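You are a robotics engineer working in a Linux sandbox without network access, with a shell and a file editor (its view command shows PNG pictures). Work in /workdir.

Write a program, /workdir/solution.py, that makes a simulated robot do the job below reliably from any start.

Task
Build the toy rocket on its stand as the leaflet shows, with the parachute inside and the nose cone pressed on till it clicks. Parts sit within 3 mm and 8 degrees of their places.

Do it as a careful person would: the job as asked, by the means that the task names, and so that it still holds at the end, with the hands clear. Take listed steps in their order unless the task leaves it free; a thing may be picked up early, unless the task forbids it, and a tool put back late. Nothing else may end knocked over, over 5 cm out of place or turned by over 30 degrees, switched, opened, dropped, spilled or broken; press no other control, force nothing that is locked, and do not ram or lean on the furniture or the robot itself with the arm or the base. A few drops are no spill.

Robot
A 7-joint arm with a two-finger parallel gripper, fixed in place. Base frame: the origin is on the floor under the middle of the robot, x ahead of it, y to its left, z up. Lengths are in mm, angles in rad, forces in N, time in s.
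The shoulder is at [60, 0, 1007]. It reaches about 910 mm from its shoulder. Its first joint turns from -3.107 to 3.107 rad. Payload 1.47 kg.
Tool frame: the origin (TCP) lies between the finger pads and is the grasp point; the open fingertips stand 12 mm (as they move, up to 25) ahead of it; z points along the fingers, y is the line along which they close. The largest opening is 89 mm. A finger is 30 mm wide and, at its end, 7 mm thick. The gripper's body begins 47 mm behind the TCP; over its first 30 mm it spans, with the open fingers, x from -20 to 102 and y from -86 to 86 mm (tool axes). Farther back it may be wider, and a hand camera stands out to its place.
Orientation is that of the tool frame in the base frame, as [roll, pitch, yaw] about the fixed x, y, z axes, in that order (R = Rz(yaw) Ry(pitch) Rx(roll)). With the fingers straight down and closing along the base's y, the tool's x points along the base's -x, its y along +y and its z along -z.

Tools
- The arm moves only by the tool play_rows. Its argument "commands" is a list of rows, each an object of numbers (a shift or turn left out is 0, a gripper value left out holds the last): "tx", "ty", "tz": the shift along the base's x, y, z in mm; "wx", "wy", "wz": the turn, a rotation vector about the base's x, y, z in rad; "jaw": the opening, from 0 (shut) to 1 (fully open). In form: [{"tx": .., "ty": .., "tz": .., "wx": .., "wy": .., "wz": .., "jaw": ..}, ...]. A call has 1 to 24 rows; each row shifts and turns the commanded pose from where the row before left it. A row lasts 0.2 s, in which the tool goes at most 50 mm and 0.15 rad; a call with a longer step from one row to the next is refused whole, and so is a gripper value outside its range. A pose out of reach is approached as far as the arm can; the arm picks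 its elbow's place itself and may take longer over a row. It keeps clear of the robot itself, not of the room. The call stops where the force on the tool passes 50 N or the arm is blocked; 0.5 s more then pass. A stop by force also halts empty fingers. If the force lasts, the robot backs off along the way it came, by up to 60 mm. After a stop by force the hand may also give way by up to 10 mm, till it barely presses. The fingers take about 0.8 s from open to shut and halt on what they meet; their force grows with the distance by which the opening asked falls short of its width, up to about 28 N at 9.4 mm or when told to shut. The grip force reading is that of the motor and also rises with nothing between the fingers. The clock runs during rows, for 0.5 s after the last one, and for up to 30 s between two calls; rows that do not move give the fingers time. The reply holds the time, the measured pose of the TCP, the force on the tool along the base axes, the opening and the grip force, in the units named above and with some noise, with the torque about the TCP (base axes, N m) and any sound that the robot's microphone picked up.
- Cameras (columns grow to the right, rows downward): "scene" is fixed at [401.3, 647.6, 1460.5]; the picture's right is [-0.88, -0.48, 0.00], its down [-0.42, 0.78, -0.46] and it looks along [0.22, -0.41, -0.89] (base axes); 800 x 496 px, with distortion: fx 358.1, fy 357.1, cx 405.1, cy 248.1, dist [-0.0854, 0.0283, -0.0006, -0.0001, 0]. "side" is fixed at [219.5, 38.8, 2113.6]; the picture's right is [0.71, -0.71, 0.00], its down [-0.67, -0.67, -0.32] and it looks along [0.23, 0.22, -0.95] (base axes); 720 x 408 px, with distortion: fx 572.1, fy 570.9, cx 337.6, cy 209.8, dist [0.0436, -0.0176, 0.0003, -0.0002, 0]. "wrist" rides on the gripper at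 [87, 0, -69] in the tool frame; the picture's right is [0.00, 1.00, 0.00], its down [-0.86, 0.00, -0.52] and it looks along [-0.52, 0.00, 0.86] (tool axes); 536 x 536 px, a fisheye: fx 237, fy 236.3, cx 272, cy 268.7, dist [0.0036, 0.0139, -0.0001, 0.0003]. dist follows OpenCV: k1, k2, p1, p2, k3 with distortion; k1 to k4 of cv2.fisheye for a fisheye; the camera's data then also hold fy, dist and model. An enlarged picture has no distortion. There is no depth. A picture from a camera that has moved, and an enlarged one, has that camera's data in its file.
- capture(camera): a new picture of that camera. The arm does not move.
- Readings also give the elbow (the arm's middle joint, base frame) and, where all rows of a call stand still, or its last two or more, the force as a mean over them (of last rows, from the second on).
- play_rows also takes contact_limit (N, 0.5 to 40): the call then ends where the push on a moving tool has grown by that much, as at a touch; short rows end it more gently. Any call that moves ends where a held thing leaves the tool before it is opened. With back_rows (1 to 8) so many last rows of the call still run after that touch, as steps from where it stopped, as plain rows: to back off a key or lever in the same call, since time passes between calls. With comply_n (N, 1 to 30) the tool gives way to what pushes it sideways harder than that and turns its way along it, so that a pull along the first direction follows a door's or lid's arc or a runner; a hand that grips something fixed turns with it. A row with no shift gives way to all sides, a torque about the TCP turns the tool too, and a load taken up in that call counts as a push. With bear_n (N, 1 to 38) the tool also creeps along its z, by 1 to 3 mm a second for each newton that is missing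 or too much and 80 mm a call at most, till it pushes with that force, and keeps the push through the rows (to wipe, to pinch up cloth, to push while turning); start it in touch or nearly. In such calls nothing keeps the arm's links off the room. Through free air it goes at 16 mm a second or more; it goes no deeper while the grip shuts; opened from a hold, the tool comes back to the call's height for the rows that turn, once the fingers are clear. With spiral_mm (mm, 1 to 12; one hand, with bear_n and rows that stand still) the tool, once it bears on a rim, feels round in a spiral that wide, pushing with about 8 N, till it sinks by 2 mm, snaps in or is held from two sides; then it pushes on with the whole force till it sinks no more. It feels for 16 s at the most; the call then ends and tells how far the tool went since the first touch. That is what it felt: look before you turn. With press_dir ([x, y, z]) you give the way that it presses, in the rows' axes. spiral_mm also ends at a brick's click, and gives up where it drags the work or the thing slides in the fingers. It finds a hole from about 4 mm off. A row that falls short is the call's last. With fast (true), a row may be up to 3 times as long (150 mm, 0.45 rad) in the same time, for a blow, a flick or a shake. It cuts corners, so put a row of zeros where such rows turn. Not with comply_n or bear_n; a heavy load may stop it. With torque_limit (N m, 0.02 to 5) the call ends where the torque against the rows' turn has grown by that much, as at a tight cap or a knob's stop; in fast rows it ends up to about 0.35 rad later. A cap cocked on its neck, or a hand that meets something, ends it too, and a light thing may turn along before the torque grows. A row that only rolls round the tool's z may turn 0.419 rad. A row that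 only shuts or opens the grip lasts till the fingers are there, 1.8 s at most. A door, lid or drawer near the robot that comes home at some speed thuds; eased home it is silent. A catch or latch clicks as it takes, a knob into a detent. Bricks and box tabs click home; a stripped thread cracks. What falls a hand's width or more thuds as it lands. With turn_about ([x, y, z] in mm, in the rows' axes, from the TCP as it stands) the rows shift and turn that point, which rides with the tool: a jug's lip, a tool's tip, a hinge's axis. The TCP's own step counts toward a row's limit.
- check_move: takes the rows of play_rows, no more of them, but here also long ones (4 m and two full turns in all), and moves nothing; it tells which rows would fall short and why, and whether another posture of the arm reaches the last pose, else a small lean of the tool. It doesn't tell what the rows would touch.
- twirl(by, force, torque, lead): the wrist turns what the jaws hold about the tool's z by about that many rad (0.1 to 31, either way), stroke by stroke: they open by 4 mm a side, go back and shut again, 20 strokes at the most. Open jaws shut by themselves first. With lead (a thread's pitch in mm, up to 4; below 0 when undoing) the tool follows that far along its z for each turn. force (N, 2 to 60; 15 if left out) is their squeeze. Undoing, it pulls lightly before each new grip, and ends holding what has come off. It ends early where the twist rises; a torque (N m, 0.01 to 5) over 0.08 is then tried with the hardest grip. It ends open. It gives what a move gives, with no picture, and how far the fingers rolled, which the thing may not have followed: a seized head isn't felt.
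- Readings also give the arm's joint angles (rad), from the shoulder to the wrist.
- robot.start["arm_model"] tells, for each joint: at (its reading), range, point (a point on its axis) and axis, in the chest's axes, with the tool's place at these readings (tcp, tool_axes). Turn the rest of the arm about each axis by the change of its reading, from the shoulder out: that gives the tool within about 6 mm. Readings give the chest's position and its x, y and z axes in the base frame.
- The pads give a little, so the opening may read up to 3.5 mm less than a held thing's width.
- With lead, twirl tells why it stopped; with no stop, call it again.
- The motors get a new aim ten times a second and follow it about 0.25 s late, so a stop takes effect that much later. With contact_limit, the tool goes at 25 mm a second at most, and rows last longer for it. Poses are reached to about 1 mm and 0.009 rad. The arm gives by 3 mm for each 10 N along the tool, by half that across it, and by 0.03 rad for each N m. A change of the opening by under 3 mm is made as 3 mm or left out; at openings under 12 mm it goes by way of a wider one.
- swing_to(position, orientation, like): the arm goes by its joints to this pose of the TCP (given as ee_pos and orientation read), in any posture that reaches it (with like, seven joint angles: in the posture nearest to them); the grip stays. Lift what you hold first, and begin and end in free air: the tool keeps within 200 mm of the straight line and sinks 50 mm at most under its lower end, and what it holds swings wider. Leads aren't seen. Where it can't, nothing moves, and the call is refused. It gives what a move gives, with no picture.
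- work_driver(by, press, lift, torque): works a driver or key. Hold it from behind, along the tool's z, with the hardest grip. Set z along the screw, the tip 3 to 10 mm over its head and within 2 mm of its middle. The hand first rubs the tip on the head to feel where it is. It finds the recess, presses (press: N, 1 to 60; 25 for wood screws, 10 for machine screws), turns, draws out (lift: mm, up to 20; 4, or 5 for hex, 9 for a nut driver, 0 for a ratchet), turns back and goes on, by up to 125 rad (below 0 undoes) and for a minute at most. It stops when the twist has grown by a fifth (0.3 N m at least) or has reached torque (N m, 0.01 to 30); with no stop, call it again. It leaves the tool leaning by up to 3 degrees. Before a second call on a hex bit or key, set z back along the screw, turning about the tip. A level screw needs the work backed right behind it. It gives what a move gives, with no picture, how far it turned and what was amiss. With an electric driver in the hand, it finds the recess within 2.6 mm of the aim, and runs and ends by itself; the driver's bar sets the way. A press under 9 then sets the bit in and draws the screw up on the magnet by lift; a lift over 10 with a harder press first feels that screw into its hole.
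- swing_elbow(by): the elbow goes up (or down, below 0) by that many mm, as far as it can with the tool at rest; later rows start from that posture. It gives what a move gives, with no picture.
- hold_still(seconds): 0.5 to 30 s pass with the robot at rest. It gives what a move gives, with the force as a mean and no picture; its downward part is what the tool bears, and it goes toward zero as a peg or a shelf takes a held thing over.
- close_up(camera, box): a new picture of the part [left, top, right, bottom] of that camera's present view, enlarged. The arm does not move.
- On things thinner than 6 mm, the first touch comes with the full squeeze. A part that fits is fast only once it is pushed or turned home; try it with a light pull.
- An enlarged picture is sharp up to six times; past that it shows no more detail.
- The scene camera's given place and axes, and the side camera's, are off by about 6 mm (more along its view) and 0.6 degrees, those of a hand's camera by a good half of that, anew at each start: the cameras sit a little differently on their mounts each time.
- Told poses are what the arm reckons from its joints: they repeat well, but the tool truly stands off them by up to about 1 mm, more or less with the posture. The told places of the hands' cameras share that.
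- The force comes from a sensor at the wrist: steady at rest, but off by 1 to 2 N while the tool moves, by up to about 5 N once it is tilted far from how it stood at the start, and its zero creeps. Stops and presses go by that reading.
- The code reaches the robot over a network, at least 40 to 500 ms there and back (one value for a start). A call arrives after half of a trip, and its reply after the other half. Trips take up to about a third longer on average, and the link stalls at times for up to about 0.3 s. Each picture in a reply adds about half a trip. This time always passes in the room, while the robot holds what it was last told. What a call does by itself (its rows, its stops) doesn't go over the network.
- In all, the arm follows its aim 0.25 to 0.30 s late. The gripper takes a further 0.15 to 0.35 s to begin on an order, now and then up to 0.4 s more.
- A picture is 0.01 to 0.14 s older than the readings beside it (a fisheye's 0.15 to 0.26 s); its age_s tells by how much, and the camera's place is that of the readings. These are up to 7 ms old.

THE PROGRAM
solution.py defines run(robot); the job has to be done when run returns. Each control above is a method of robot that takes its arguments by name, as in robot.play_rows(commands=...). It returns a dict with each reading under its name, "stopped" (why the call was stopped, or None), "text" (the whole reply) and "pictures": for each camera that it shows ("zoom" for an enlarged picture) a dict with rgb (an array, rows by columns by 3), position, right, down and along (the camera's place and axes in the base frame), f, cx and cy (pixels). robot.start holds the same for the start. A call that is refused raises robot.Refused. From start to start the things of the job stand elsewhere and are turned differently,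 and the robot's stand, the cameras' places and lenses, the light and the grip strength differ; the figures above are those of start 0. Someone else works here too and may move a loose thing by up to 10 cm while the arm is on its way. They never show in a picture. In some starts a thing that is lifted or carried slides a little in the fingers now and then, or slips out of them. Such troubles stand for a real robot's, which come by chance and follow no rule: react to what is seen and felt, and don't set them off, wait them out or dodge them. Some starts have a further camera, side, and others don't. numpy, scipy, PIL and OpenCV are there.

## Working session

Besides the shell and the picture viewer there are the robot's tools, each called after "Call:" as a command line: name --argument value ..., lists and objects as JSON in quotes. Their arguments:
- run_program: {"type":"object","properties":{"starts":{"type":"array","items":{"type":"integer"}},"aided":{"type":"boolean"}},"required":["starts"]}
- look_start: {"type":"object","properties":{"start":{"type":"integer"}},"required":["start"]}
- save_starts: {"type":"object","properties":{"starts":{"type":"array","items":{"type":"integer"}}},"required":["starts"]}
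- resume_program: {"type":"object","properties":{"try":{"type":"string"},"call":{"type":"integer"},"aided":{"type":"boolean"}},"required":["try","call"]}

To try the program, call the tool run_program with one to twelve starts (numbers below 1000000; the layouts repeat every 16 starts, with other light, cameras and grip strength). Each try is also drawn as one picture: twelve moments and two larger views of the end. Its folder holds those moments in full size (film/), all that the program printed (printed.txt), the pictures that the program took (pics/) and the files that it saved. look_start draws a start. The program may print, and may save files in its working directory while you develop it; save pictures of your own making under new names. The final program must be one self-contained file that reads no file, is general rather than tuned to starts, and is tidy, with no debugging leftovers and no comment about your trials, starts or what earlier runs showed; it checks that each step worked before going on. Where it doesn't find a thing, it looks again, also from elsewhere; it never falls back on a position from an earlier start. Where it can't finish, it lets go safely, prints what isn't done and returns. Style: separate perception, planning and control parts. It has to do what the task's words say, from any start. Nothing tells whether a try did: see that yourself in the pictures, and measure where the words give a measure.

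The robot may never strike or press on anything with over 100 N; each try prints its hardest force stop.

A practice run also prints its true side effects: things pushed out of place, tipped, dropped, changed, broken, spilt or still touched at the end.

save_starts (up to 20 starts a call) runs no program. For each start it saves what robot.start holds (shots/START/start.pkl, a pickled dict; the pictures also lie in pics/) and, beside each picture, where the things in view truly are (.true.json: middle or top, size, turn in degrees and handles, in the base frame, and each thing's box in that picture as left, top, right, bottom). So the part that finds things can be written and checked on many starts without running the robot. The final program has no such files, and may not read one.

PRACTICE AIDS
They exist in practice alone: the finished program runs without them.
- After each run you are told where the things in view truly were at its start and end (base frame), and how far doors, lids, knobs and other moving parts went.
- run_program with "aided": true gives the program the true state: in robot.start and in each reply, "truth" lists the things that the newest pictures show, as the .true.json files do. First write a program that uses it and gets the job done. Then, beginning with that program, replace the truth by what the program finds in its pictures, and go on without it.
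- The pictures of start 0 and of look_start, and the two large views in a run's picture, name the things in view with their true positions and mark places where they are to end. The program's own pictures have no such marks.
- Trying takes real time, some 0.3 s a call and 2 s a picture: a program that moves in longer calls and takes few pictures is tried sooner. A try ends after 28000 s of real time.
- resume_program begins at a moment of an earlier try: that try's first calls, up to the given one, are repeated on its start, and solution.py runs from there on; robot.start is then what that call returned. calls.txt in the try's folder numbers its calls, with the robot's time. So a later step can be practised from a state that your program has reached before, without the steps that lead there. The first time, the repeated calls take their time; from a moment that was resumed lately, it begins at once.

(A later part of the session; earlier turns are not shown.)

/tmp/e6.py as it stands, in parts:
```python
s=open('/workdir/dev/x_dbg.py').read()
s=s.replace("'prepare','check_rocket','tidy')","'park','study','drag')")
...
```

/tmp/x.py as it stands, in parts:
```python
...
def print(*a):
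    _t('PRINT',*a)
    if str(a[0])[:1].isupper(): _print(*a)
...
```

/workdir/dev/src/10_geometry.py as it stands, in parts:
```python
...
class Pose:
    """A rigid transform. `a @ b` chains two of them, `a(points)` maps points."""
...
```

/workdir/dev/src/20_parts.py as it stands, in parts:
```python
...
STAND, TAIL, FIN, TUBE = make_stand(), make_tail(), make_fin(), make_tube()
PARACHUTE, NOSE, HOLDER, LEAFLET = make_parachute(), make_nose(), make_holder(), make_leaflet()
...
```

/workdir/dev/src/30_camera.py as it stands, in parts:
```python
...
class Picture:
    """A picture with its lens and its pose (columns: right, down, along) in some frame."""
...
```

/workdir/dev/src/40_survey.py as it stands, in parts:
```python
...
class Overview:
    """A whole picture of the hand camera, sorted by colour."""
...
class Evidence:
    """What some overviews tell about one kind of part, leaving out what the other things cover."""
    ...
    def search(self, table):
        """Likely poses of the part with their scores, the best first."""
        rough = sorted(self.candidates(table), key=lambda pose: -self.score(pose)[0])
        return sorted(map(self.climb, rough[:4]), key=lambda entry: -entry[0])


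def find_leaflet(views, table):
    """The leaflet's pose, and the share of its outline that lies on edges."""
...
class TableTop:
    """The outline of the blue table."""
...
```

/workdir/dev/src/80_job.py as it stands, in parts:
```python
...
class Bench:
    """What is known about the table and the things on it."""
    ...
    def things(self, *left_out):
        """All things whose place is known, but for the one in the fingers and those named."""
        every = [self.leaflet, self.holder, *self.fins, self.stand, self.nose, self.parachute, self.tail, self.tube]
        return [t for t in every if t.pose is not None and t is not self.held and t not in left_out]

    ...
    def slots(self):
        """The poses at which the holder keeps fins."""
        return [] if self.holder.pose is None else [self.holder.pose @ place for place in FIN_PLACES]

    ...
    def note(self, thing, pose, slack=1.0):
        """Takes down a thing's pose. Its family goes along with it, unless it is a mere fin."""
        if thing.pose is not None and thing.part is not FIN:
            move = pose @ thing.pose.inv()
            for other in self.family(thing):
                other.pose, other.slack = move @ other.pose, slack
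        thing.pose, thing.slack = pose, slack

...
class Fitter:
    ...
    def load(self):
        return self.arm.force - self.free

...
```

View /workdir/view/m.png

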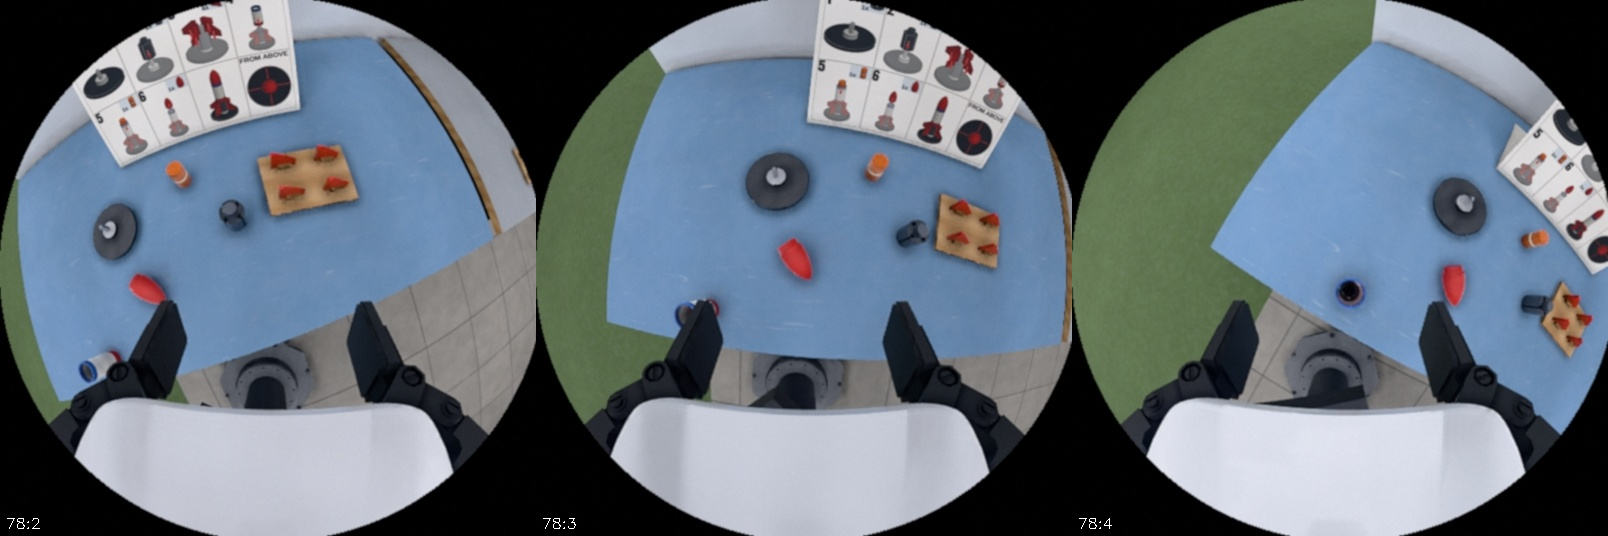

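```bash
cd /workdir/dev && sed -n 42,60p src/40_survey.py; grep -n "def distractions" -A8 src/*.py | cut -d- -f3-; cat > sv.py <<'EOF'
exec(open('/workdir/dev/rp.py').read())
import pickle,re
def truth(lay):
    for d in glob.glob('/workdir/shots/*'):
        if int(d.split('/')[-1])%16==lay:
            T={}
            for f in glob.glob(d+'/**/*.true.json',recursive=True):
                j=json.load(open(f)); j=j if isinstance(j,list) else j.get('things',j)
                for t in j: T[t['name']]=np.array(t.get('middle',t.get('top')))[:2]
            if len(T)>=7: return T
NAMES={HOLDER:'fin holder',STAND:'rocket stand',NOSE:'nose cone',PARACHUTE:'rolled parachute',TAIL:'tail section',TUBE:'body tube'}
runs=sorted(glob.glob('/workdir/runs/02[57]_start*')+glob.glob('/workdir/runs/03[1-9]_start*'))
runs=[x for x in runs if glob.glob(x+'/o004.pkl')]
for run in runs[int(sys.argv[1])::2]:
    T=truth(int(run.split('start')[1])%16); views=[]
    for n in (1,2,3,4):
        d=pickle.load(open(f'{run}/o{n:03d}.pkl','rb')); v=Overview(Picture(d['data'],Pose(*d['cam'])),[]); v.open=d['open']; views.append(v)
    b=Bench(); b.table=TableTop(views); b.note(b.leaflet,find_leaflet(views,b.table)[0],10); out=[]
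    for t in (b.holder,b.stand,b.nose,b.parachute,b.tail,b.tube):
        res=Evidence(t.part,views,b.things()).search(b.table); b.note(t,res[0][1],8)
        if t is b.holder:
            for f,p in zip(b.fins,b.slots()): f.base,f.pose,f.slack=b.holder,p,8
        tr=T.get(NAMES[t.part],res[0][1](t.part.centre)[:2]); dist=[np.linalg.norm(p(t.part.centre)[:2]-tr) for s,p in res]
        good=max([s for (s,p),k in zip(res,dist) if k<25],default=0); bad=max([s for (s,p),k in zip(res,dist) if k>60],default=0)
        out.append('%.2f %.2f'%(good,bad))
    print(run.split('/')[-1],*out,flush=True)
EOF
cat > svs.sh <<'EOF'
cd /workdir/dev; (OMP_NUM_THREADS=1 python3 sv.py 0 > /tmp/s0.txt 2>&1 & OMP_NUM_THREADS=1 python3 sv.py 1 > /tmp/s1.txt 2>&1; wait)
cat /tmp/s0.txt /tmp/s1.txt > /tmp/s.txt; python3 - <<'PY'
import numpy as np
L=[l.split() for l in open('/tmp/s.txt')]; bad=[l for l in L if len(l)!=13]; print(bad[-3:]); L=[l for l in L if len(l)==13]; A=np.array([l[1:] for l in L],float); print(len(L))
for k,n in enumerate('holder stand nose para tail tube'.split()):
    g,b=A[:,2*k],A[:,2*k+1]; m=g-b; o=np.argsort(m)[:3]
    print(n,'true',np.percentile(g,[0,10,50]).round(2),'false',np.percentile(b,[50,90,100]).round(2),'margins',[(L[i][0][1:3]+L[i][0][9:],round(float(m[i]),2)) for i in o])
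PY
EOF
timeout 570 bash svs.sh
```

```text
def distractions(part, others):
    """The solids of the things that could be taken for the part. It may lie on the holder or the stand."""
    floors = () if part in (HOLDER, STAND) else (HOLDER,) if part is TAIL else (HOLDER, STAND)
    return [solid for other in others if other.part not in floors for solid in other.solids]


class Overview:
    """A whole picture of the hand camera, sorted by colour."""

    def __init__(self, picture, hand):
        self.picture = picture
        self.colours = picture.colours()
        rows, columns = np.indices(picture.rgb.shape[:2])
        x, y = (columns - picture.centre[0]) / picture.focal[0], (rows - picture.centre[1]) / picture.focal[1]
        self.open = (np.hypot(x, y) < 1.08) & (y < 0.58) & ~silhouette(picture, hand, 3)


src/40_survey.py:44:def distractions(part, others):
    """The solids of the things that could be taken for the part. It may lie on the holder or the stand."""
    floors = () if part in (HOLDER, STAND) else (HOLDER,) if part is TAIL else (HOLDER, STAND)
    return [solid for other in others if other.part not in floors for solid in other.solids]


class Overview:
    """A whole picture of the hand camera, sorted by colour."""

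[['File', '"/workdir/dev/sv.py",', 'line', '9,', 'in', 'truth'], ['for', 't', 'in', 'j:', "T[t['name']]=np.array(t.get('middle',t.get('top')))[:2]"], ['~~~~~~~~~~~~~~~~~~~~~~~~~~~~~~~~~~~~~~^^^^']]Traceback (most recent call last):
  File "<stdin>", line 2, in <module>
ValueError: could not convert string to float: 'too'
```

```bash
cd /workdir/dev && f=$(find ../shots -name "*wrist.true.json" | head -1); head -c 500 $f; echo; grep -h "Error" /tmp/s.txt
```

```text
{"time_s": 0.0, "things": [{"name": "rocket stand", "centre": [473.0, 423.0, 768.0], "size": [120.0, 120.0, 56.0], "yaw": 48.0, "tilt": 0, "foot_top_z": [740.0, 796.0], "box": [282, 304, 348, 354]}, {"name": "tail section", "centre": [246.0, 431.0, 776.0], "size": [41.0, 41.0, 73.0], "yaw": -156.0, "tilt": 0, "foot_top_z": [740.0, 813.0], "box": [319, 190, 363, 238]}, {"name": "rocket fin", "centre": [505.0, 101.0, 778.0], "size": [48.0, 8.0, 51.0], "yaw": -50.0, "tilt": 0, "foot_top_z": [752.0,
IndexError: too many indices for array: array is 0-dimensional, but 1 were indexed
IndexError: too many indices for array: array is 0-dimensional, but 1 were indexed
```

```bash
cd /workdir/dev && sed -i "s/t.get('middle',t.get('top'))/t.get('centre',[0,0])/" sv.py && time timeout 570 bash svs.sh
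```

```text
[['tr=T.get(NAMES[t.part],res[0][1](t.part.centre)[:2]);', 'dist=[np.linalg.norm(p(t.part.centre)[:2]-tr)', 'for', 's,p', 'in', 'res]'], ['^^^^^'], ['AttributeError:', "'NoneType'", 'object', 'has', 'no', 'attribute', "'get'"]]
11
holder true [0.78 0.82 0.86] false [0. 0. 0.] margins [('2542', 0.78), ('2532', 0.82), ('2536', 0.83)]
stand true [0.89 0.91 0.92] false [0.19 0.23 0.25] margins [('2537', 0.67), ('2542', 0.68), ('2533', 0.72)]
nose true [0.86 0.86 0.87] false [0.31 0.34 0.35] margins [('2539', 0.52), ('2533', 0.53), ('2542', 0.53)]
para true [0.55 0.58 0.61] false [0.32 0.33 0.33] margins [('2538', 0.26), ('2542', 0.26), ('2540', 0.27)]
tail true [0.6  0.61 0.82] false [0.33 0.44 0.54] margins [('2744', 0.16), ('2539', 0.23), ('2538', 0.28)]
tube true [0.42 0.44 0.6 ] false [0.27 0.34 0.38] margins [('2744', 0.15), ('2538', 0.18), ('2536', 0.2)]
real	0m14.806s
user	0m22.846s
sys	0m0.339s
```

```bash
cd /workdir/dev && ls src && wc -l src/*.py && cat src/40_survey.py
```

```text
00_head.py
10_geometry.py
20_parts.py
30_camera.py
40_survey.py
45_refine.py
50_kinematics.py
60_plan.py
70_arm.py
80_job.py
    22 src/00_head.py
   191 src/10_geometry.py
   264 src/20_parts.py
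   204 src/30_camera.py
   169 src/40_survey.py
   170 src/45_refine.py
   108 src/50_kinematics.py
   450 src/60_plan.py
   171 src/70_arm.py
   746 src/80_job.py
  2495 total


# ======================================================================================
# Perception: finding things on the table
# ======================================================================================

def ramp(values, zero, one):
    return np.clip((values - zero) / (one - zero), 0, 1)


def colour_maps(rgb):
    """How much each pixel looks like each of the kit's colours, with the blue table as the yardstick."""
    smooth = cv2.GaussianBlur(rgb.astype(np.float32), (0, 0), 0.8) + 4
    red, green, blue = np.log(smooth).transpose(2, 0, 1)
    warm, yellow, light = red - green, green - blue, smooth.max(2)
    table = (warm + yellow < -0.27) & (light > 60)
    if table.mean() > 0.03:
        warm, yellow = warm - np.median(warm[table]) - 0.26, yellow - np.median(yellow[table]) - 0.19
        light = light / np.median(light[table])
    else:
        light = light / 160
    tint = warm + yellow
    grey = ramp(np.abs(warm) + np.abs(yellow), 0.32, 0.2)
    return {'table': ramp(tint, -0.22, -0.34) * ramp(tint, -1.0, -0.8) * ramp(light, 0.5, 0.68),
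            'dark': np.maximum(ramp(light, 0.68, 0.5) * ramp(tint, 0.3, 0.15), grey * ramp(light, 1.0, 0.8)),
            'white': grey * ramp(light, 0.8, 1.0),
            'red': ramp(warm - 0.6 * np.maximum(yellow, 0), 0.3, 0.6),
            'orange': ramp(tint, 0.5, 1.1) * ramp(yellow - 0.4 * warm, -0.05, 0.15),
            'wood': ramp(yellow, 0.12, 0.25) * ramp(tint, 1.4, 1.0)}


def silhouette(picture, solids, grow=0):
    mask = np.zeros(picture.rgb.shape[:2], np.uint8)
    for solid in solids:
        pixels = picture.project(solid.skin(20))
        pixels = pixels[pixels[:, 0] > -1e3].round().astype(np.int32)
        if len(pixels) > 2:
            hull = cv2.convexHull(pixels)
            cv2.fillConvexPoly(mask, hull, 1)
            cv2.polylines(mask, [hull], True, 1, 1 + 2 * grow)
    return mask > 0


def distractions(part, others):
    """The solids of the things that could be taken for the part. It may lie on the holder or the stand."""
    floors = () if part in (HOLDER, STAND) else (HOLDER,) if part is TAIL else (HOLDER, STAND)
    return [solid for other in others if other.part not in floors for solid in other.solids]


class Overview:
    """A whole picture of the hand camera, sorted by colour."""

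    def __init__(self, picture, hand):
        self.picture = picture
        self.colours = picture.colours()
        rows, columns = np.indices(picture.rgb.shape[:2])
        x, y = (columns - picture.centre[0]) / picture.focal[0], (rows - picture.centre[1]) / picture.focal[1]
        self.open = (np.hypot(x, y) < 1.08) & (y < 0.58) & ~silhouette(picture, hand, 3)


class Evidence:
    """What some overviews tell about one kind of part, leaving out what the other things cover."""

    def __init__(self, part, views, others):
        solids = distractions(part, others)
        self.part, self.pictures = part, [view.picture for view in views]
        share = 0.45 if part is TUBE else 0.65
        self.images = [share * view.colours[part.colour] + (1 - share) * (1 - view.colours['table']) for view in views]
        self.masks = [view.open & ~silhouette(view.picture, solids, 1) for view in views]

    def score(self, pose):
        """By how much the part's outline holds more of its colour than the surroundings do (up to 1),
        and how many whole outlines' worth of it are in view."""
        solids = Thing(self.part, pose).solids
        inside, around, seen = [], [], 0.0
        for picture, image, mask in zip(self.pictures, self.images, self.masks):
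            outline = silhouette(picture, solids)
            inside.append(image[outline & mask])
            around.append(image[silhouette(picture, solids, 6) & ~silhouette(picture, solids, 2) & mask])
            seen += len(inside[-1]) / max(outline.sum(), 1)
        inside, around = np.concatenate(inside), np.concatenate(around)
        return float(inside.sum() / (len(inside) + 40) - (around.sum() + 10) / (len(around) + 20)), seen

    def climb(self, pose):
        """The best score and pose near the given one."""
        best = self.score(pose)[0], pose
        for step in (8, 4):
            trials = [best[1].shifted(step * heading(k * QUARTER)) for k in range(4)]
            best = max([best] + [(self.score(trial)[0], trial) for trial in trials], key=first)
        return best

    def candidates(self, table, step=5.0):
        """Poses on the table where level cuts through the part hold its colour, and the rims around don't."""
        part = self.part
        grid = plane_grid(np.maximum(table.corners.min(0), -950), np.minimum(table.corners.max(0), 1050), step)
        allowed = table.depth(grid) > max(8, 0.5 * np.ptp(part.skin[:, :2], axis=0).min() - 10)
        half = step * math.ceil((np.linalg.norm((part.skin - part.centre), axis=1).max() + 20) / step)
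        patch = plane_grid((-half, -half), (half, half), step)
        for rest in part.rests:
            if rest.axis[2] < 0.9:
                levels, span = [rest(part.centre)[2]], 2 * math.pi
            else:
                levels = [6] if part in (STAND, HOLDER, LEAFLET) else part.height * np.array([0.1, 0.4, 0.7])
                span = part.period if part.period > QUARTER else 0.1
            poses = [Pose.upright(0, 0, TABLE, yaw) @ rest for yaw in np.arange(0, span, 0.13 if half > 100 else 0.26)]
            scores = np.zeros((len(poses), *allowed.shape), np.float32)
            for level in levels:
                cut = blend_views(self.pictures, self.images, self.masks, grid + UP * level)
                for score, pose in zip(scores, poses):
                    distance = part.distance(pose.inv()(patch + UP * level))
                    inside, around = distance < 0, (distance > 3) & (distance < 17)
                    score += cv2.filter2D(cut, -1, inside / inside.sum() - around / around.sum()) * allowed
            for _ in range(3):
                k, row, column = np.unravel_index(np.argmax(scores), scores.shape)
                yield poses[k].shifted(grid[row, column] * [1, 1, 0])
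                scores[:, np.linalg.norm(grid - grid[row, column], axis=-1) < 45] = 0

    def search(self, table):
        """Likely poses of the part with their scores, the best first."""
        rough = sorted(self.candidates(table), key=lambda pose: -self.score(pose)[0])
        return sorted(map(self.climb, rough[:4]), key=lambda entry: -entry[0])


def find_leaflet(views, table):
    """The leaflet's pose, and the share of its outline that lies on edges."""
    sightings = [Sighting(LEAFLET.shape, view.picture) for view in views]
    guesses = []
    for pose in Evidence(LEAFLET, views, []).candidates(table, 10.0):
        centre = pose(LEAFLET.centre)
        facing = 0 if pose.R[:, 0] @ (centre - SHOULDER) > 0 else math.pi
        guesses += [pose.turned(turn(UP * (facing + angle)), centre) for angle in np.arange(-4, 5) * 0.035]
    guesses = best_matches(sightings, guesses, 60, np.eye(3)[:2])[:3]
    fits = [fit_pose(sightings, guess, guess, [10, 10, 0.5, 0.001, 0.001, 0.03], (5, 4, 3, 2)) for guess in guesses]
    return max(fits, key=second)


def blend_views(pictures, images, masks, points):
    """The mean of the images at a grid of points, over the pictures that show them."""
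    total, count = 0.03, 0.1
    for picture, image, mask in zip(pictures, images, masks):
        pixels = picture.project(points).astype(np.float32)
        total = total + cv2.remap((image * mask).astype(np.float32), pixels, None, cv2.INTER_LINEAR)
        count = count + cv2.remap(mask.astype(np.float32), pixels, None, cv2.INTER_LINEAR)
    return total / count


def plane_grid(low, high, step):
    x, y = np.meshgrid(np.arange(low[0], high[0] + 1, step), np.arange(low[1], high[1] + 1, step))
    return np.stack([x, y, np.full(x.shape, TABLE)], -1)


class TableTop:
    """The outline of the blue table."""

    def __init__(self, views):
        grid = plane_grid((-700, -1300), (1400, 1300), 10)
        blue = blend_views(*zip(*[(view.picture, view.colours['table'], view.open) for view in views]), grid)
        blue = cv2.morphologyEx((blue > 0.6).astype(np.uint8), cv2.MORPH_OPEN, np.ones((3, 3)))
        count, labels, stats, _ = cv2.connectedComponentsWithStats(blue)
        self.corners = None
        if count > 1 and stats[1:, cv2.CC_STAT_AREA].max() > 300:
            points = grid[labels == 1 + np.argmax(stats[1:, cv2.CC_STAT_AREA])]
            self.corners = cv2.convexHull(points[:, :2].astype(np.float32))[:, 0].astype(float)

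    def depth(self, points):
        """How far inside the outline the points are."""
        sides = unit(np.roll(self.corners, -1, 0) - self.corners)
        inward = np.c_[-sides[:, 1], sides[:, 0]]
        return (np.asarray(points)[..., :2] @ inward.T - (self.corners * inward).sum(1)).min(-1)
```

```bash
cd /workdir/dev && cat src/80_job.py
```

```text
# ======================================================================================
# The job: what is known, and how the hand gets about
# ======================================================================================

class Bench:
    """What is known about the table and the things on it."""

    def __init__(self):
        self.table = None
        self.leaflet, self.holder, self.stand, self.tail, self.tube, self.parachute, self.nose = (
            Thing(part) for part in (LEAFLET, HOLDER, STAND, TAIL, TUBE, PARACHUTE, NOSE))
        self.fins = [Thing(FIN) for _ in FIN_PLACES]
        self.held = None                    # the thing in the fingers,
        self.grip = self.offset = None      # how it was taken, and its pose in the tool frame

    def things(self, *left_out):
        """All things whose place is known, but for the one in the fingers and those named."""
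        every = [self.leaflet, self.holder, *self.fins, self.stand, self.nose, self.parachute, self.tail, self.tube]
        return [t for t in every if t.pose is not None and t is not self.held and t not in left_out]

    def family(self, thing):
        """A thing with all that it sits on and carries."""
        return [other for other in self.things() if other.root is thing.root]

    def loose_parts(self, *left_out):
        """The rocket's parts that stand or lie about by themselves."""
        return [thing for thing in self.things(self.leaflet, self.holder, self.stand, *left_out) if not thing.base]

    def slots(self):
        """The poses at which the holder keeps fins."""
        return [] if self.holder.pose is None else [self.holder.pose @ place for place in FIN_PLACES]

    def stocked_fins(self):
        """The fins that are in the holder, or may be."""
        return [fin for fin in self.fins if fin.base is self.holder or fin.pose is None]

    def note(self, thing, pose, slack=1.0):
        """Takes down a thing's pose. Its family goes along with it, unless it is a mere fin."""
        if thing.pose is not None and thing.part is not FIN:
            move = pose @ thing.pose.inv()
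            for other in self.family(thing):
                other.pose, other.slack = move @ other.pose, slack
        thing.pose, thing.slack = pose, slack

    @staticmethod
    def lose(thing):
        """Takes down that a thing is no longer where it was."""
        thing.trail = thing.centre * [1, 1, 0] + UP * TABLE
        thing.pose, thing.base, thing.home, thing.misses = None, None, False, []


class Mover:
    """Takes the hand through free air."""

    def __init__(self, arm, planner, bench):
        self.arm, self.planner, self.bench = arm, planner, bench

    def hand(self):
        held = self.bench.held
        return Hand(self.arm.width, self.bench.offset(held.part.skin) if held else None)

    def check(self, stopped=None):
        """Raises Trouble if the held thing is gone or a move was cut short."""
        arm, bench, thing = self.arm, self.bench, self.bench.held
        if thing and stopped:
            arm.wait(1.0)
        if thing and arm.width < 0.5 * bench.grip.width:
            bench.held, thing.pose = None, arm.pose @ bench.offset
            bench.lose(thing)
            raise Trouble(f'the {thing.part.name} slipped out of the fingers')
        if stopped:
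            raise Trouble(f'a move was stopped: {stopped}')

    def slide(self, goal, speed, **options):
        self.check(self.arm.slide(goal, speed, **options))

    def reshape(self, opening, obstacles):
        """Sets the empty jaws, after drawing back from whatever they would meet as they move."""
        arm = self.arm
        hands = [Hand(width) for width in np.linspace(arm.width, opening, 5)[1:]]
        for distance in range(0, 61, 10):
            if all(obstacles.gap(backed(arm.aim, distance)(hand.fingers)) > 3 for hand in hands):
                if distance:
                    self.slide(backed(arm.aim, distance), 10)
                break
        arm.set_jaws(opening)

    def travel(self, goal, opening=None, headroom=HEADROOM):
        arm, obstacles = self.arm, Obstacles(self.bench.things())
        if opening is not None and not self.bench.held and abs(opening - arm.width) > 3:
            self.reshape(opening, obstacles)
        manners = (headroom > 0, headroom, 14), (False, headroom, 14), (True, 0, 4), (False, 0, 4)
        for by_joints, height, margin in manners:
            legs = self.planner.route(arm.joints, arm.stance, goal, self.hand(), obstacles, height, by_joints, margin)
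            if legs is not None and self.follow(legs):
                return
        raise Trouble('there is no free way')

    def follow(self, legs):
        """Goes along a route. Returns False if the robot refuses its swing."""
        arm = self.arm
        for stance, posture in legs:
            if posture is None:
                self.check(arm.play(blend(arm.stance, stance, 35), rest=1 + (stance is legs[-1][0])))
                continue
            if self.bench.held:         # a swing is too brisk for carrying, and only rights the elbow afterwards
                stopped = arm.play(self.planner.kinematics.sweep(arm.joints, posture, 35))
                self.check(stopped != OUT_OF_REACH and stopped)
                if not stopped and np.abs(arm.joints - posture).max() < 0.2:
                    continue
            try:
                stopped = arm.swing(pose_of(stance), posture)
            except Trouble:
                return False
            self.check(stopped)
        return True


# ======================================================================================
# The job: looking
# ======================================================================================

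class Scout:
    """Moves the hand camera about to find and measure things."""

    def __init__(self, mover, eyes):
        self.mover, self.eyes = mover, eyes
        self.arm, self.planner, self.bench = mover.arm, mover.planner, mover.bench
        self.stations = []

    @staticmethod
    def station(angle):
        """A pose high over the table, looking outward and down."""
        return pose_of([*(SHOULDER + 430 * heading(angle))[:2], TABLE + 310, 0, -0.6, 0])

    def overview(self):
        picture, bench = self.eyes.whole(), self.bench
        fingers, rest = hand_solids(self.arm.width)
        solids = fingers + rest[:5] + (Thing(bench.held.part, bench.offset).solids if bench.held else [])
        return Overview(picture, [solid.at(self.arm.pose) for solid in solids])

    def screens(self, tool, *left_out):
        """The faces that may hide a thing from the camera."""
        bench = self.bench
        faces = [tool(hand_shape(self.arm.width).faces)] + [thing.faces for thing in bench.things(*left_out)]
        return faces + ([(tool @ bench.offset)(bench.held.part.shape.faces)] if bench.held else [])

    def survey(self):
        """Looks over the table from above and finds what is on it."""
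        arm, bench = self.arm, self.bench
        arm.slide(raised(arm.aim, max(0, TABLE + 320 - arm.aim.p[2])), 30, opening=FULL_OPENING)
        ahead = float(np.clip(azimuth(arm.pose.p), -1.6, 1.6))
        for angle in (ahead, ahead / 2, 0, 1, -1):
            arm.swing(self.station(angle), self.planner.kinematics.posture(self.station(angle)))
            self.eyes.calibrate()
            views = [self.overview()]
            corners = TableTop(views).corners
            if corners is not None:
                break
        else:
            raise Trouble('the table was not found')
        middle = azimuth(np.r_[corners.mean(0), 0])
        self.stations = [self.station(middle + math.copysign(1, angle - middle) * k) for k in (0.45, 0, -0.45)]
        for station in self.stations:
            self.mover.travel(station)
            self.eyes.calibrate()
            views.append(self.overview())
        bench.table = TableTop(views)
        bench.note(bench.leaflet, find_leaflet(views, bench.table)[0], 10)
        for thing in (bench.holder, bench.stand, bench.nose, bench.parachute, bench.tail, bench.tube):
            score, pose = Evidence(thing.part, views, bench.things()).search(bench.table)[0]
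            if score > 0.2:
                bench.note(thing, pose, 8)
            if thing is bench.holder:
                self.stock(bench.slots(), 8)

    def stock(self, poses, slack):
        """Takes down that the holder has fins at these poses."""
        bench = self.bench
        fins = sorted(bench.stocked_fins(), key=lambda fin: fin.base is None)
        for fin, pose in itertools.zip_longest(fins, poses):
            if pose is not None:
                fin.base, fin.pose, fin.slack = bench.holder, pose, slack
            elif fin.base:
                bench.lose(fin)

    def look_at(self, point):
        self.mover.travel(self.planner.lookout(point, self.mover.hand(), Obstacles(self.bench.things())), FULL_OPENING)

    def measure(self, thing, reach, rough=False):
        """Fits a thing in an enlarged picture. Tells whether it is there."""
        bench = self.bench
        picture, tool = self.eyes.close(thing.pose(thing.part.skin), reach + 4)
        pose, share = fit_resting(thing.part, thing.levelled, picture, self.screens(tool, thing), reach, rough)
        if not convincing(thing.part, share):
            return False
        if thing is bench.holder:
            ways = [pose, spun(pose, math.pi)] if thing.slack > 2 else [pose]
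            screens = self.screens(tool, *bench.family(thing))
            pose, fins = fit_fins(ways, picture, screens, len(bench.stocked_fins()))
        bench.note(thing, pose)
        if thing is bench.holder:
            self.stock(fins, 1.0)
        return True

    def study(self, thing):
        """Fits a thing that may lie anyhow, in enlarged pictures from two sides. Tells whether it is there."""
        bench, part, sightings = self.bench, thing.part, []
        if part in (HOLDER, STAND):
            self.look_at(thing.centre)
            return self.measure(thing, 14, True)
        points = [thing.centre + aside * heading(azimuth(thing.centre) + QUARTER) for aside in (80, -80)]
        for point in sorted(points, key=lambda point: np.linalg.norm(point - self.arm.pose.p)):
            self.look_at(point)
            picture, tool = self.eyes.close(thing.pose(part.skin), 22)
            sightings.append(Sighting(part.shape, picture, self.screens(tool, thing)))
        pose, share = fit_fallen(part, thing.pose, sightings, distractions(part, bench.things(thing)))
        if not convincing(part, share):
            return False
        if part is PARACHUTE and pose.axis[2] < -0.3:       # its two ends are alike
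            pose = pose @ Pose(DOWNWARD, UP * 63.8)
        bench.note(thing, part.levelled(pose))
        for slot in bench.slots() if part is FIN else []:
            if np.linalg.norm(slot(FIN.corners) - pose(FIN.corners), axis=1).mean() < 7:
                thing.base, thing.pose = bench.holder, slot
        return True

    def review(self):
        """Checks in a whole picture that the loose things nearby are where they were. Returns those that aren't."""
        bench, view, gone = self.bench, self.overview(), []
        for thing in bench.things(bench.leaflet):
            if thing.base is None and math.hypot(*(thing.centre - view.picture.pose.p)[:2]) < 330:
                score, seen = Evidence(thing.part, [view], bench.things(thing)).score(thing.pose)
                if seen > 0.5 and score < 0.15:
                    gone.append(thing)
        return gone

    def inspect(self, thing):
        """Goes over a loose thing and measures it, and looks for whatever has moved around there."""
        if thing.pose is not None:
            self.look_at(thing.centre)
            gone = [other for other in self.review() if other is not thing]
            there = self.measure(thing, 14, True)
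            for other in gone:
                self.locate(other)
            if there:
                return
        if not self.locate(thing):
            raise Trouble(f'the {thing.part.name} was not found')

    def locate(self, thing):
        """Looks for a thing that is not where it was: from near there, then from all over. Tells if it was found."""
        bench, views, tried, before = self.bench, [], [], thing.pose
        others = bench.things(*bench.family(thing))
        if before is None and thing.trail is not None:
            self.look_at(thing.trail)
        stations = sorted(self.stations, key=lambda pose: np.linalg.norm(pose.p - self.arm.pose.p))
        for station in [None] + stations:
            if station:
                self.mover.travel(station, FULL_OPENING)
            views.append(self.overview())
            for score, pose in Evidence(thing.part, views, others).search(bench.table)[:2]:
                centre = pose(thing.part.centre)
                new = radius(centre) < 900 and all(np.linalg.norm(centre - p) > 15 for p in tried)
                if new and score > (0.15 if station is stations[-1] else 0.3):
                    tried.append(centre)
                    bench.note(thing, pose, 8)
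                    if self.study(thing):
                        if before and np.linalg.norm(thing.pose.p - before.p) > 20:     # no grip was at fault
                            for other in bench.family(thing):
                                other.misses = []
                        return True
        if before is None:
            thing.pose = None
        else:
            bench.note(thing, before, 8)
        return False

    def fit_grip(self, *points):
        """Measures how the held part sits in the fingers, in a picture that also shows these points.

        Returns that picture, the tool's pose, and whether the part was made out.
        """
        bench, part = self.bench, self.bench.held.part
        low = (self.arm.pose @ bench.offset)(part.skin[part.skin[:, 2] < 60])
        picture, tool = self.eyes.close(np.vstack([low, *points]), 6)
        offset, share = fit_held(part, bench.offset, picture.seen_in(tool), self.arm.width, -tool.R[2])
        seen = share > 0.4 if part is FIN else convincing(part, share)
        if seen:
            change = np.linalg.norm(offset(part.skin) - bench.offset(part.skin), axis=1).max()
            bench.offset = offset
            if change > 5:
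                raise Trouble(f'the {part.name} has slid in the fingers')
        return picture, tool, seen

    def check_grip(self):
        held = self.arm.pose @ self.bench.offset
        self.fit_grip(held(self.bench.held.part.skin) - UP * 25)

    def sight(self, base, place):
        """Measures the held part and its base in one picture. Returns the tool's pose that seats the part."""
        bench, part = self.bench, self.bench.held.part
        picture, tool, seen = self.fit_grip(base.pose(base.part.skin[base.part.skin[:, 2] > base.part.height - 45]))
        if not seen:
            raise Trouble(f'the {part.name} sits askew in the fingers')
< truncated lines 308-450 >
...  self.mover.slide(backed(self.arm.aim, 45), 12)

    def release(self):
        """The last resort: lowers what is held till it rests on something, and lets go of it there."""
        arm = self.arm
        arm.slide(raised(arm.aim, -self.mover.hand().height(arm.aim)), 5, contact_limit=3)
        self.let_go(arm.pose @ self.bench.offset)

    def insert(self, base, place):
        """Fits the held part on its base and lets go. Tells whether it was felt to reach its seat."""
        arm, bench, thing = self.arm, self.bench, self.bench.held
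        fitting = FITTINGS[thing.part]
        thing.misses.append(bench.grip)
        hover = self.planner.hover(base.pose @ place @ bench.offset.inv(), place, base)
        self.mover.travel(raised(hover, 25))
        self.scout.check_grip()
        try:
            self.mover.slide(hover, 5, contact_limit=4)
            seated, foot = self.scout.sight(base, place), bench.offset.p
            short = self.planner.shortfall(thing.part, bench.offset.inv(), base)
            if short is None:
                raise Trouble(f'the fingers are in the way of the {thing.part.name}')
            thing.place = base.pose.inv() @ seated @ bench.offset
            if thing.part is FIN:
                seated = seated.shifted(-0.4 * (seated @ bench.offset).R[:, 0])
            over = raised(seated, fitting.depth + 3)
            clear = max(arm.aim.p[2] - seated.p[2], base.part.height - place.p[2] + 6)
            self.mover.slide(raised(seated, clear), 8, rest=0)
            self.mover.slide(over, 5, rest=2, contact_limit=4)
            arm.settle(over, foot, 0.35)
            self.free = arm.force
            if thing.part is FIN:
                self.thread_fin(seated, foot)
            left = self.lower(foot, seated(foot)[2] + short, 14, seat=not short) + short
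            print(thing.part.name, 'left', round(left, 2), 'planned', short)  #TRACE
            if left > fitting.depth - fitting.least + 2:
                raise Trouble(f'the {thing.part.name} did not go in')
        except Trouble:
            if not bench.held:      # it may have dropped into its place
                thing.base, thing.place, thing.pose = base, place, raised(base.pose @ place, fitting.depth)
                arm.set_jaws(fitting.thickness + RELEASE_SPARE)
            arm.slide(raised(arm.aim, max(0, hover.p[2] + 25 - arm.aim.p[2])), 4)
            raise
        thing.base, thing.slack = base, base.slack
        self.let_go(raised(base.pose @ thing.place, max(left, 0)))
        return abs(left) < 2 and not short

    def push_home(self, thing, most):
        """Pushes a fitted part down with the fingertips. Tells whether it has reached its seat."""
        arm, fitting = self.arm, FITTINGS[thing.part]
        tool = self.planner.pushing(thing, self.bench.things())
        if tool is None:
            raise Trouble(f'there is no way to push on the {thing.part.name}')
        height = (thing.base.pose @ thing.place).inv()(thing.pose.p)[2]
        self.mover.travel(raised(thing.base.pose @ thing.place @ tool, height + 25), fitting.span)
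        if not self.scout.measure(thing.base if thing.part is FIN else thing, 5):
            thing.root.slack = 8
            raise Trouble(f'the {thing.part.name} is not where it was')
        tool, tip = thing.base.pose @ thing.place @ tool, UP * fingertip(fitting.span)
        self.mover.slide(raised(tool, height + 8), 6, rest=2)
        arm.settle(raised(tool, height + 8), tip, 0.6)
        self.free = arm.force
        left = self.lower(tip, tool(tip)[2], most, seat=thing.part is not PARACHUTE, click=thing.part is NOSE)
        print(thing.part.name, 'pushed, left', round(left, 2), arm.clicked)  #TRACE
        thing.pose = raised(thing.base.pose @ thing.place, left if left > 3 else 0)
        clear = raised(arm.aim, 30)
        if arm.slide(clear, 10):        # the robot may take the pushed part for a held one that it loses, and stop
            self.mover.slide(clear, 10)
        return left < 3

    def put_down(self, pose):
        """Sets the held thing down at a pose on the table. What is heavy or only pinched is carried low."""
        bench, part = self.bench, self.bench.held.part
        over = raised(pose @ bench.offset.inv(), LIFTS.get(part, 20))
        self.mover.travel(over, headroom=0 if part is STAND or bench.grip.by_edges else HEADROOM)
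        if part is not STAND:
            self.scout.check_grip()
        tool = pose @ bench.offset.inv()
        self.mover.slide(raised(tool, 5 + max(0, -self.mover.hand().height(tool))), 5, contact_limit=6)
        self.touch(10)
        self.let_go(pose)


# ======================================================================================
# The job: its steps
# ======================================================================================

class Builder:
    """Builds the rocket in the leaflet's order, and tries each step again when it goes wrong."""

    def __init__(self, robot):
        self.arm, self.bench, self.planner = Arm(robot), Bench(), Planner(Kinematics(robot.start))
        self.mover = Mover(self.arm, self.planner, self.bench)
        self.scout = Scout(self.mover, Eyes(robot, self.arm))
        self.fitter = Fitter(self.scout)
        bench = self.bench
        self.steps = [([bench.tail], bench.stand), (bench.fins, bench.tail), ([bench.tube], bench.tail),
                      ([bench.parachute], bench.tube), ([bench.nose], bench.tube)]

    def free_places(self, part):
        taken = [fin.place.p for fin in self.bench.fins if part is FIN and fin.base is self.bench.tail]
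        return [place for place in FITTINGS[part].places if all(np.linalg.norm(place.p - p) > 5 for p in taken)]

    def plan_placing(self, thing, grip, base):
        return self.planner.placing(thing.part, grip, base, self.free_places(thing.part), self.bench.things(thing))

    def plan_parking(self, thing):
        """A function that plans how to set the thing down, given a grip, its width and a manner."""
        others = self.bench.things(thing)
        sites = self.planner.sites(thing.centre, others, self.bench.table, 160)
        return lambda grip, width, manner: self.planner.parking(thing.part, grip, width, manner, sites, others)

    def plan_picking(self, thing, base=None):
        """A grip that suits the thing's place on the base or, failing that, one by which it can be stood up
        on the table, or at least be laid down more handily. None if there is no such grip."""
        things, choices, picking = self.bench.things(), list(grips(thing)), self.planner.picking
        grip = base and picking(thing, things, choices, lambda grip: self.plan_placing(thing, grip.shut, base))
        if grip:
            return grip
        if thing.part is FIN:
            choices += list(nips(thing)) + ([] if thing.base else list(pinches(thing)))
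        parking = self.plan_parking(thing)
        for manner in (STANDING, LYING, ANYHOW):
            grip = grip or picking(thing, things, choices, lambda grip: parking(grip.shut, grip.width, manner))
        return grip

    def fetch(self, things, base):
        """Picks up one of some like things. If none can be gripped as it lies, one is pushed into the open."""
        bench, scout = self.bench, self.scout
        if things[0].part is FIN and bench.stocked_fins():
            scout.inspect(bench.holder)
        for thing in things:
            if thing.base and thing.misses:         # a fin that would not be gripped may only lie across its slot
                thing.base = None
                if not scout.study(thing):
                    bench.lose(thing)
        known = [thing for thing in things if thing.pose is not None or scout.locate(thing)]
        if not known:
            for other in bench.loose_parts():       # it may have knocked one of them away, and lie in its place
                scout.inspect(other)
            raise Trouble(f'the {things[0].part.name} was not found')
        known.sort(key=lambda thing: (len(thing.misses) // 2, not thing.base, not thing.upright, -radius(thing.centre)))
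        for thing in known:
            if not thing.base:
                scout.inspect(thing)
            grip = (thing.base or len(thing.misses) < 4) and self.plan_picking(thing, base)
            if grip:
                return self.fitter.pick(thing, grip)
        self.make_room(known)
        raise Trouble(f'the {things[0].part.name} could not be gripped where it was')

    def make_room(self, things):
        """Pushes one of the things into the open or, failing that, sets aside a loose part that is next to it."""
        bench = self.bench
        for thing in things:
            plan = not thing.base and self.planner.nudging(thing, bench.things(), bench.table)
            if plan:
                return self.fitter.nudge(thing, *plan)
        loose = [(np.linalg.norm(other.centre - things[0].centre), other) for other in bench.loose_parts(*things)]
        for distance, other in sorted(loose, key=first):
            grip = distance < 150 and self.plan_picking(other)
            if grip:
                self.fitter.pick(other, grip)
                return self.park()

    def park(self):
        """Sets what is held down on a free spot, upright if the grip allows."""
        bench = self.bench
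        if not bench.held:
            return
        bench.held.pose = self.arm.pose @ bench.offset
        parking = self.plan_parking(bench.held)
        for manner in (STANDING, LYING, ANYHOW):
            plan = parking(bench.offset.inv(), bench.grip.width, manner)
            if plan:
                return self.fitter.put_down(plan[1])
        raise Trouble(f'there is no place for the {bench.held.part.name}')

    def place_stand(self):
        """Measures the stand and, while it is bare, brings it within easy reach if it is not."""
        bench, stand = self.bench, self.bench.stand
        if bench.held is not stand:
            self.scout.inspect(stand)
            if 330 < radius(stand.centre) < 670 or bench.tail.base:
                return
            if bench.held:
                self.park()
                self.scout.inspect(stand)
        stand.slack = 8
        sites = self.planner.sites(stand.pose.p, bench.things(stand), bench.table)
        if not sites:
            raise Trouble('there is no room for the stand within reach')
        site = Pose(stand.pose.R, sites[0])
        if not bench.held:
            hand, obstacles = Hand(30), Obstacles(bench.things(stand))
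            grip = self.planner.picking(stand, bench.things(), grips(stand),
                                        lambda grip: [self.planner.strain([site @ grip.shut], hand, obstacles)])
            if grip is None:
                raise Trouble('the stand is out of reach')
            self.fitter.pick(stand, grip)
        self.fitter.put_down(site)
        stand.slack = 8
        self.scout.inspect(stand)

    def check_home(self, thing, felt_home):
        """Looks at a part that has been fitted. Tells whether it sits fully in its place."""
        scout, thing.home = self.scout, False
        height = scout.height_over_seat(thing)
        if height is None:
            scout.look_at(thing.centre)
            height = scout.height_over_seat(thing)
        if height is None:
            thing.root.slack = 8
            if scout.measure(thing.base, 5):
                self.bench.lose(thing)
            raise Trouble(f'the {thing.part.name} is not in its place')
        if thing.part is PARACHUTE:
            thing.home = height < 14
        else:
            thing.home = height < 5 and (self.arm.clicked if thing.part is NOSE else felt_home)
        return thing.home

    def secure(self, thing, felt_home):
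        """Makes sure that a part that has been fitted is home, and pushes it there if need be."""
        if not self.check_home(thing, felt_home):
            if not self.check_home(thing, self.fitter.push_home(thing, 42 if thing.part in (NOSE, TUBE) else 25)):
                raise Trouble(f'the {thing.part.name} is not home')

    def advance(self, things, base):
        """Gets one more of the things home on the base."""
        bench = self.bench
        if bench.stand.slack > 2 or bench.held is bench.stand:
            self.place_stand()
        for thing in things:
            if thing.base is base and not thing.home:
                self.scout.look_at(thing.centre)
                return self.secure(thing, False)
        if bench.held not in things:
            self.park()
        for _ in range(6):
            if not bench.held:
                self.fetch([thing for thing in things if not thing.home], base)
            thing, self.arm.heard = bench.held, ''
            promising = not bench.grip.by_edges and len(thing.misses) < 3
            plan = promising and self.plan_placing(thing, bench.offset.inv(), base)
            if plan:
                return self.secure(thing, self.fitter.insert(base, plan[1]))
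            self.park()
        raise Trouble(f'there is no way to fit the {things[0].part.name}')

    def complete(self, things, base):
        """Gets all the things home on the base. Several are looked over once more, since one may have upset another."""
        while not all(thing.home for thing in things):
            self.advance(things, base)
        if len(things) > 1:
            self.scout.look_at(base.centre)
            for thing in things:
                self.secure(thing, True)

    def persist(self, attempts, step, *arguments):
        for attempts_left in reversed(range(attempts)):
            try:
                return step(*arguments)
            except Trouble as trouble:
                if not attempts_left:
                    raise
                print('Trying again:', trouble)
                if not self.bench.held:
                    self.arm.slide(backed(self.arm.aim, 30), 10, contact_limit=10)

    def build(self):
        self.persist(4, self.scout.survey)
        for things, base in self.steps:
            self.persist(10 + 5 * len(things), self.complete, things, base)

    def withdraw(self):
        """Sets down what the fingers still hold, and takes the hand clear."""
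        try:
            self.persist(5, self.park)
        finally:
            if self.bench.held:
                self.fitter.release()
        self.persist(3, self.mover.travel, self.scout.station(azimuth(self.arm.pose.p)), FULL_OPENING)

    def unfinished(self):
        return [thing.part.name for things, _ in self.steps for thing in things if not thing.home]


def run(robot):
    builder = Builder(robot)
    for stage in (builder.build, builder.withdraw):
        try:
            stage()
        except Exception as error:
            print('Giving up:', error if isinstance(error, Trouble) else repr(error))
    missing = builder.unfinished()
    print('Not fitted: ' + ', '.join(missing) if missing else 'The rocket is built.')
```

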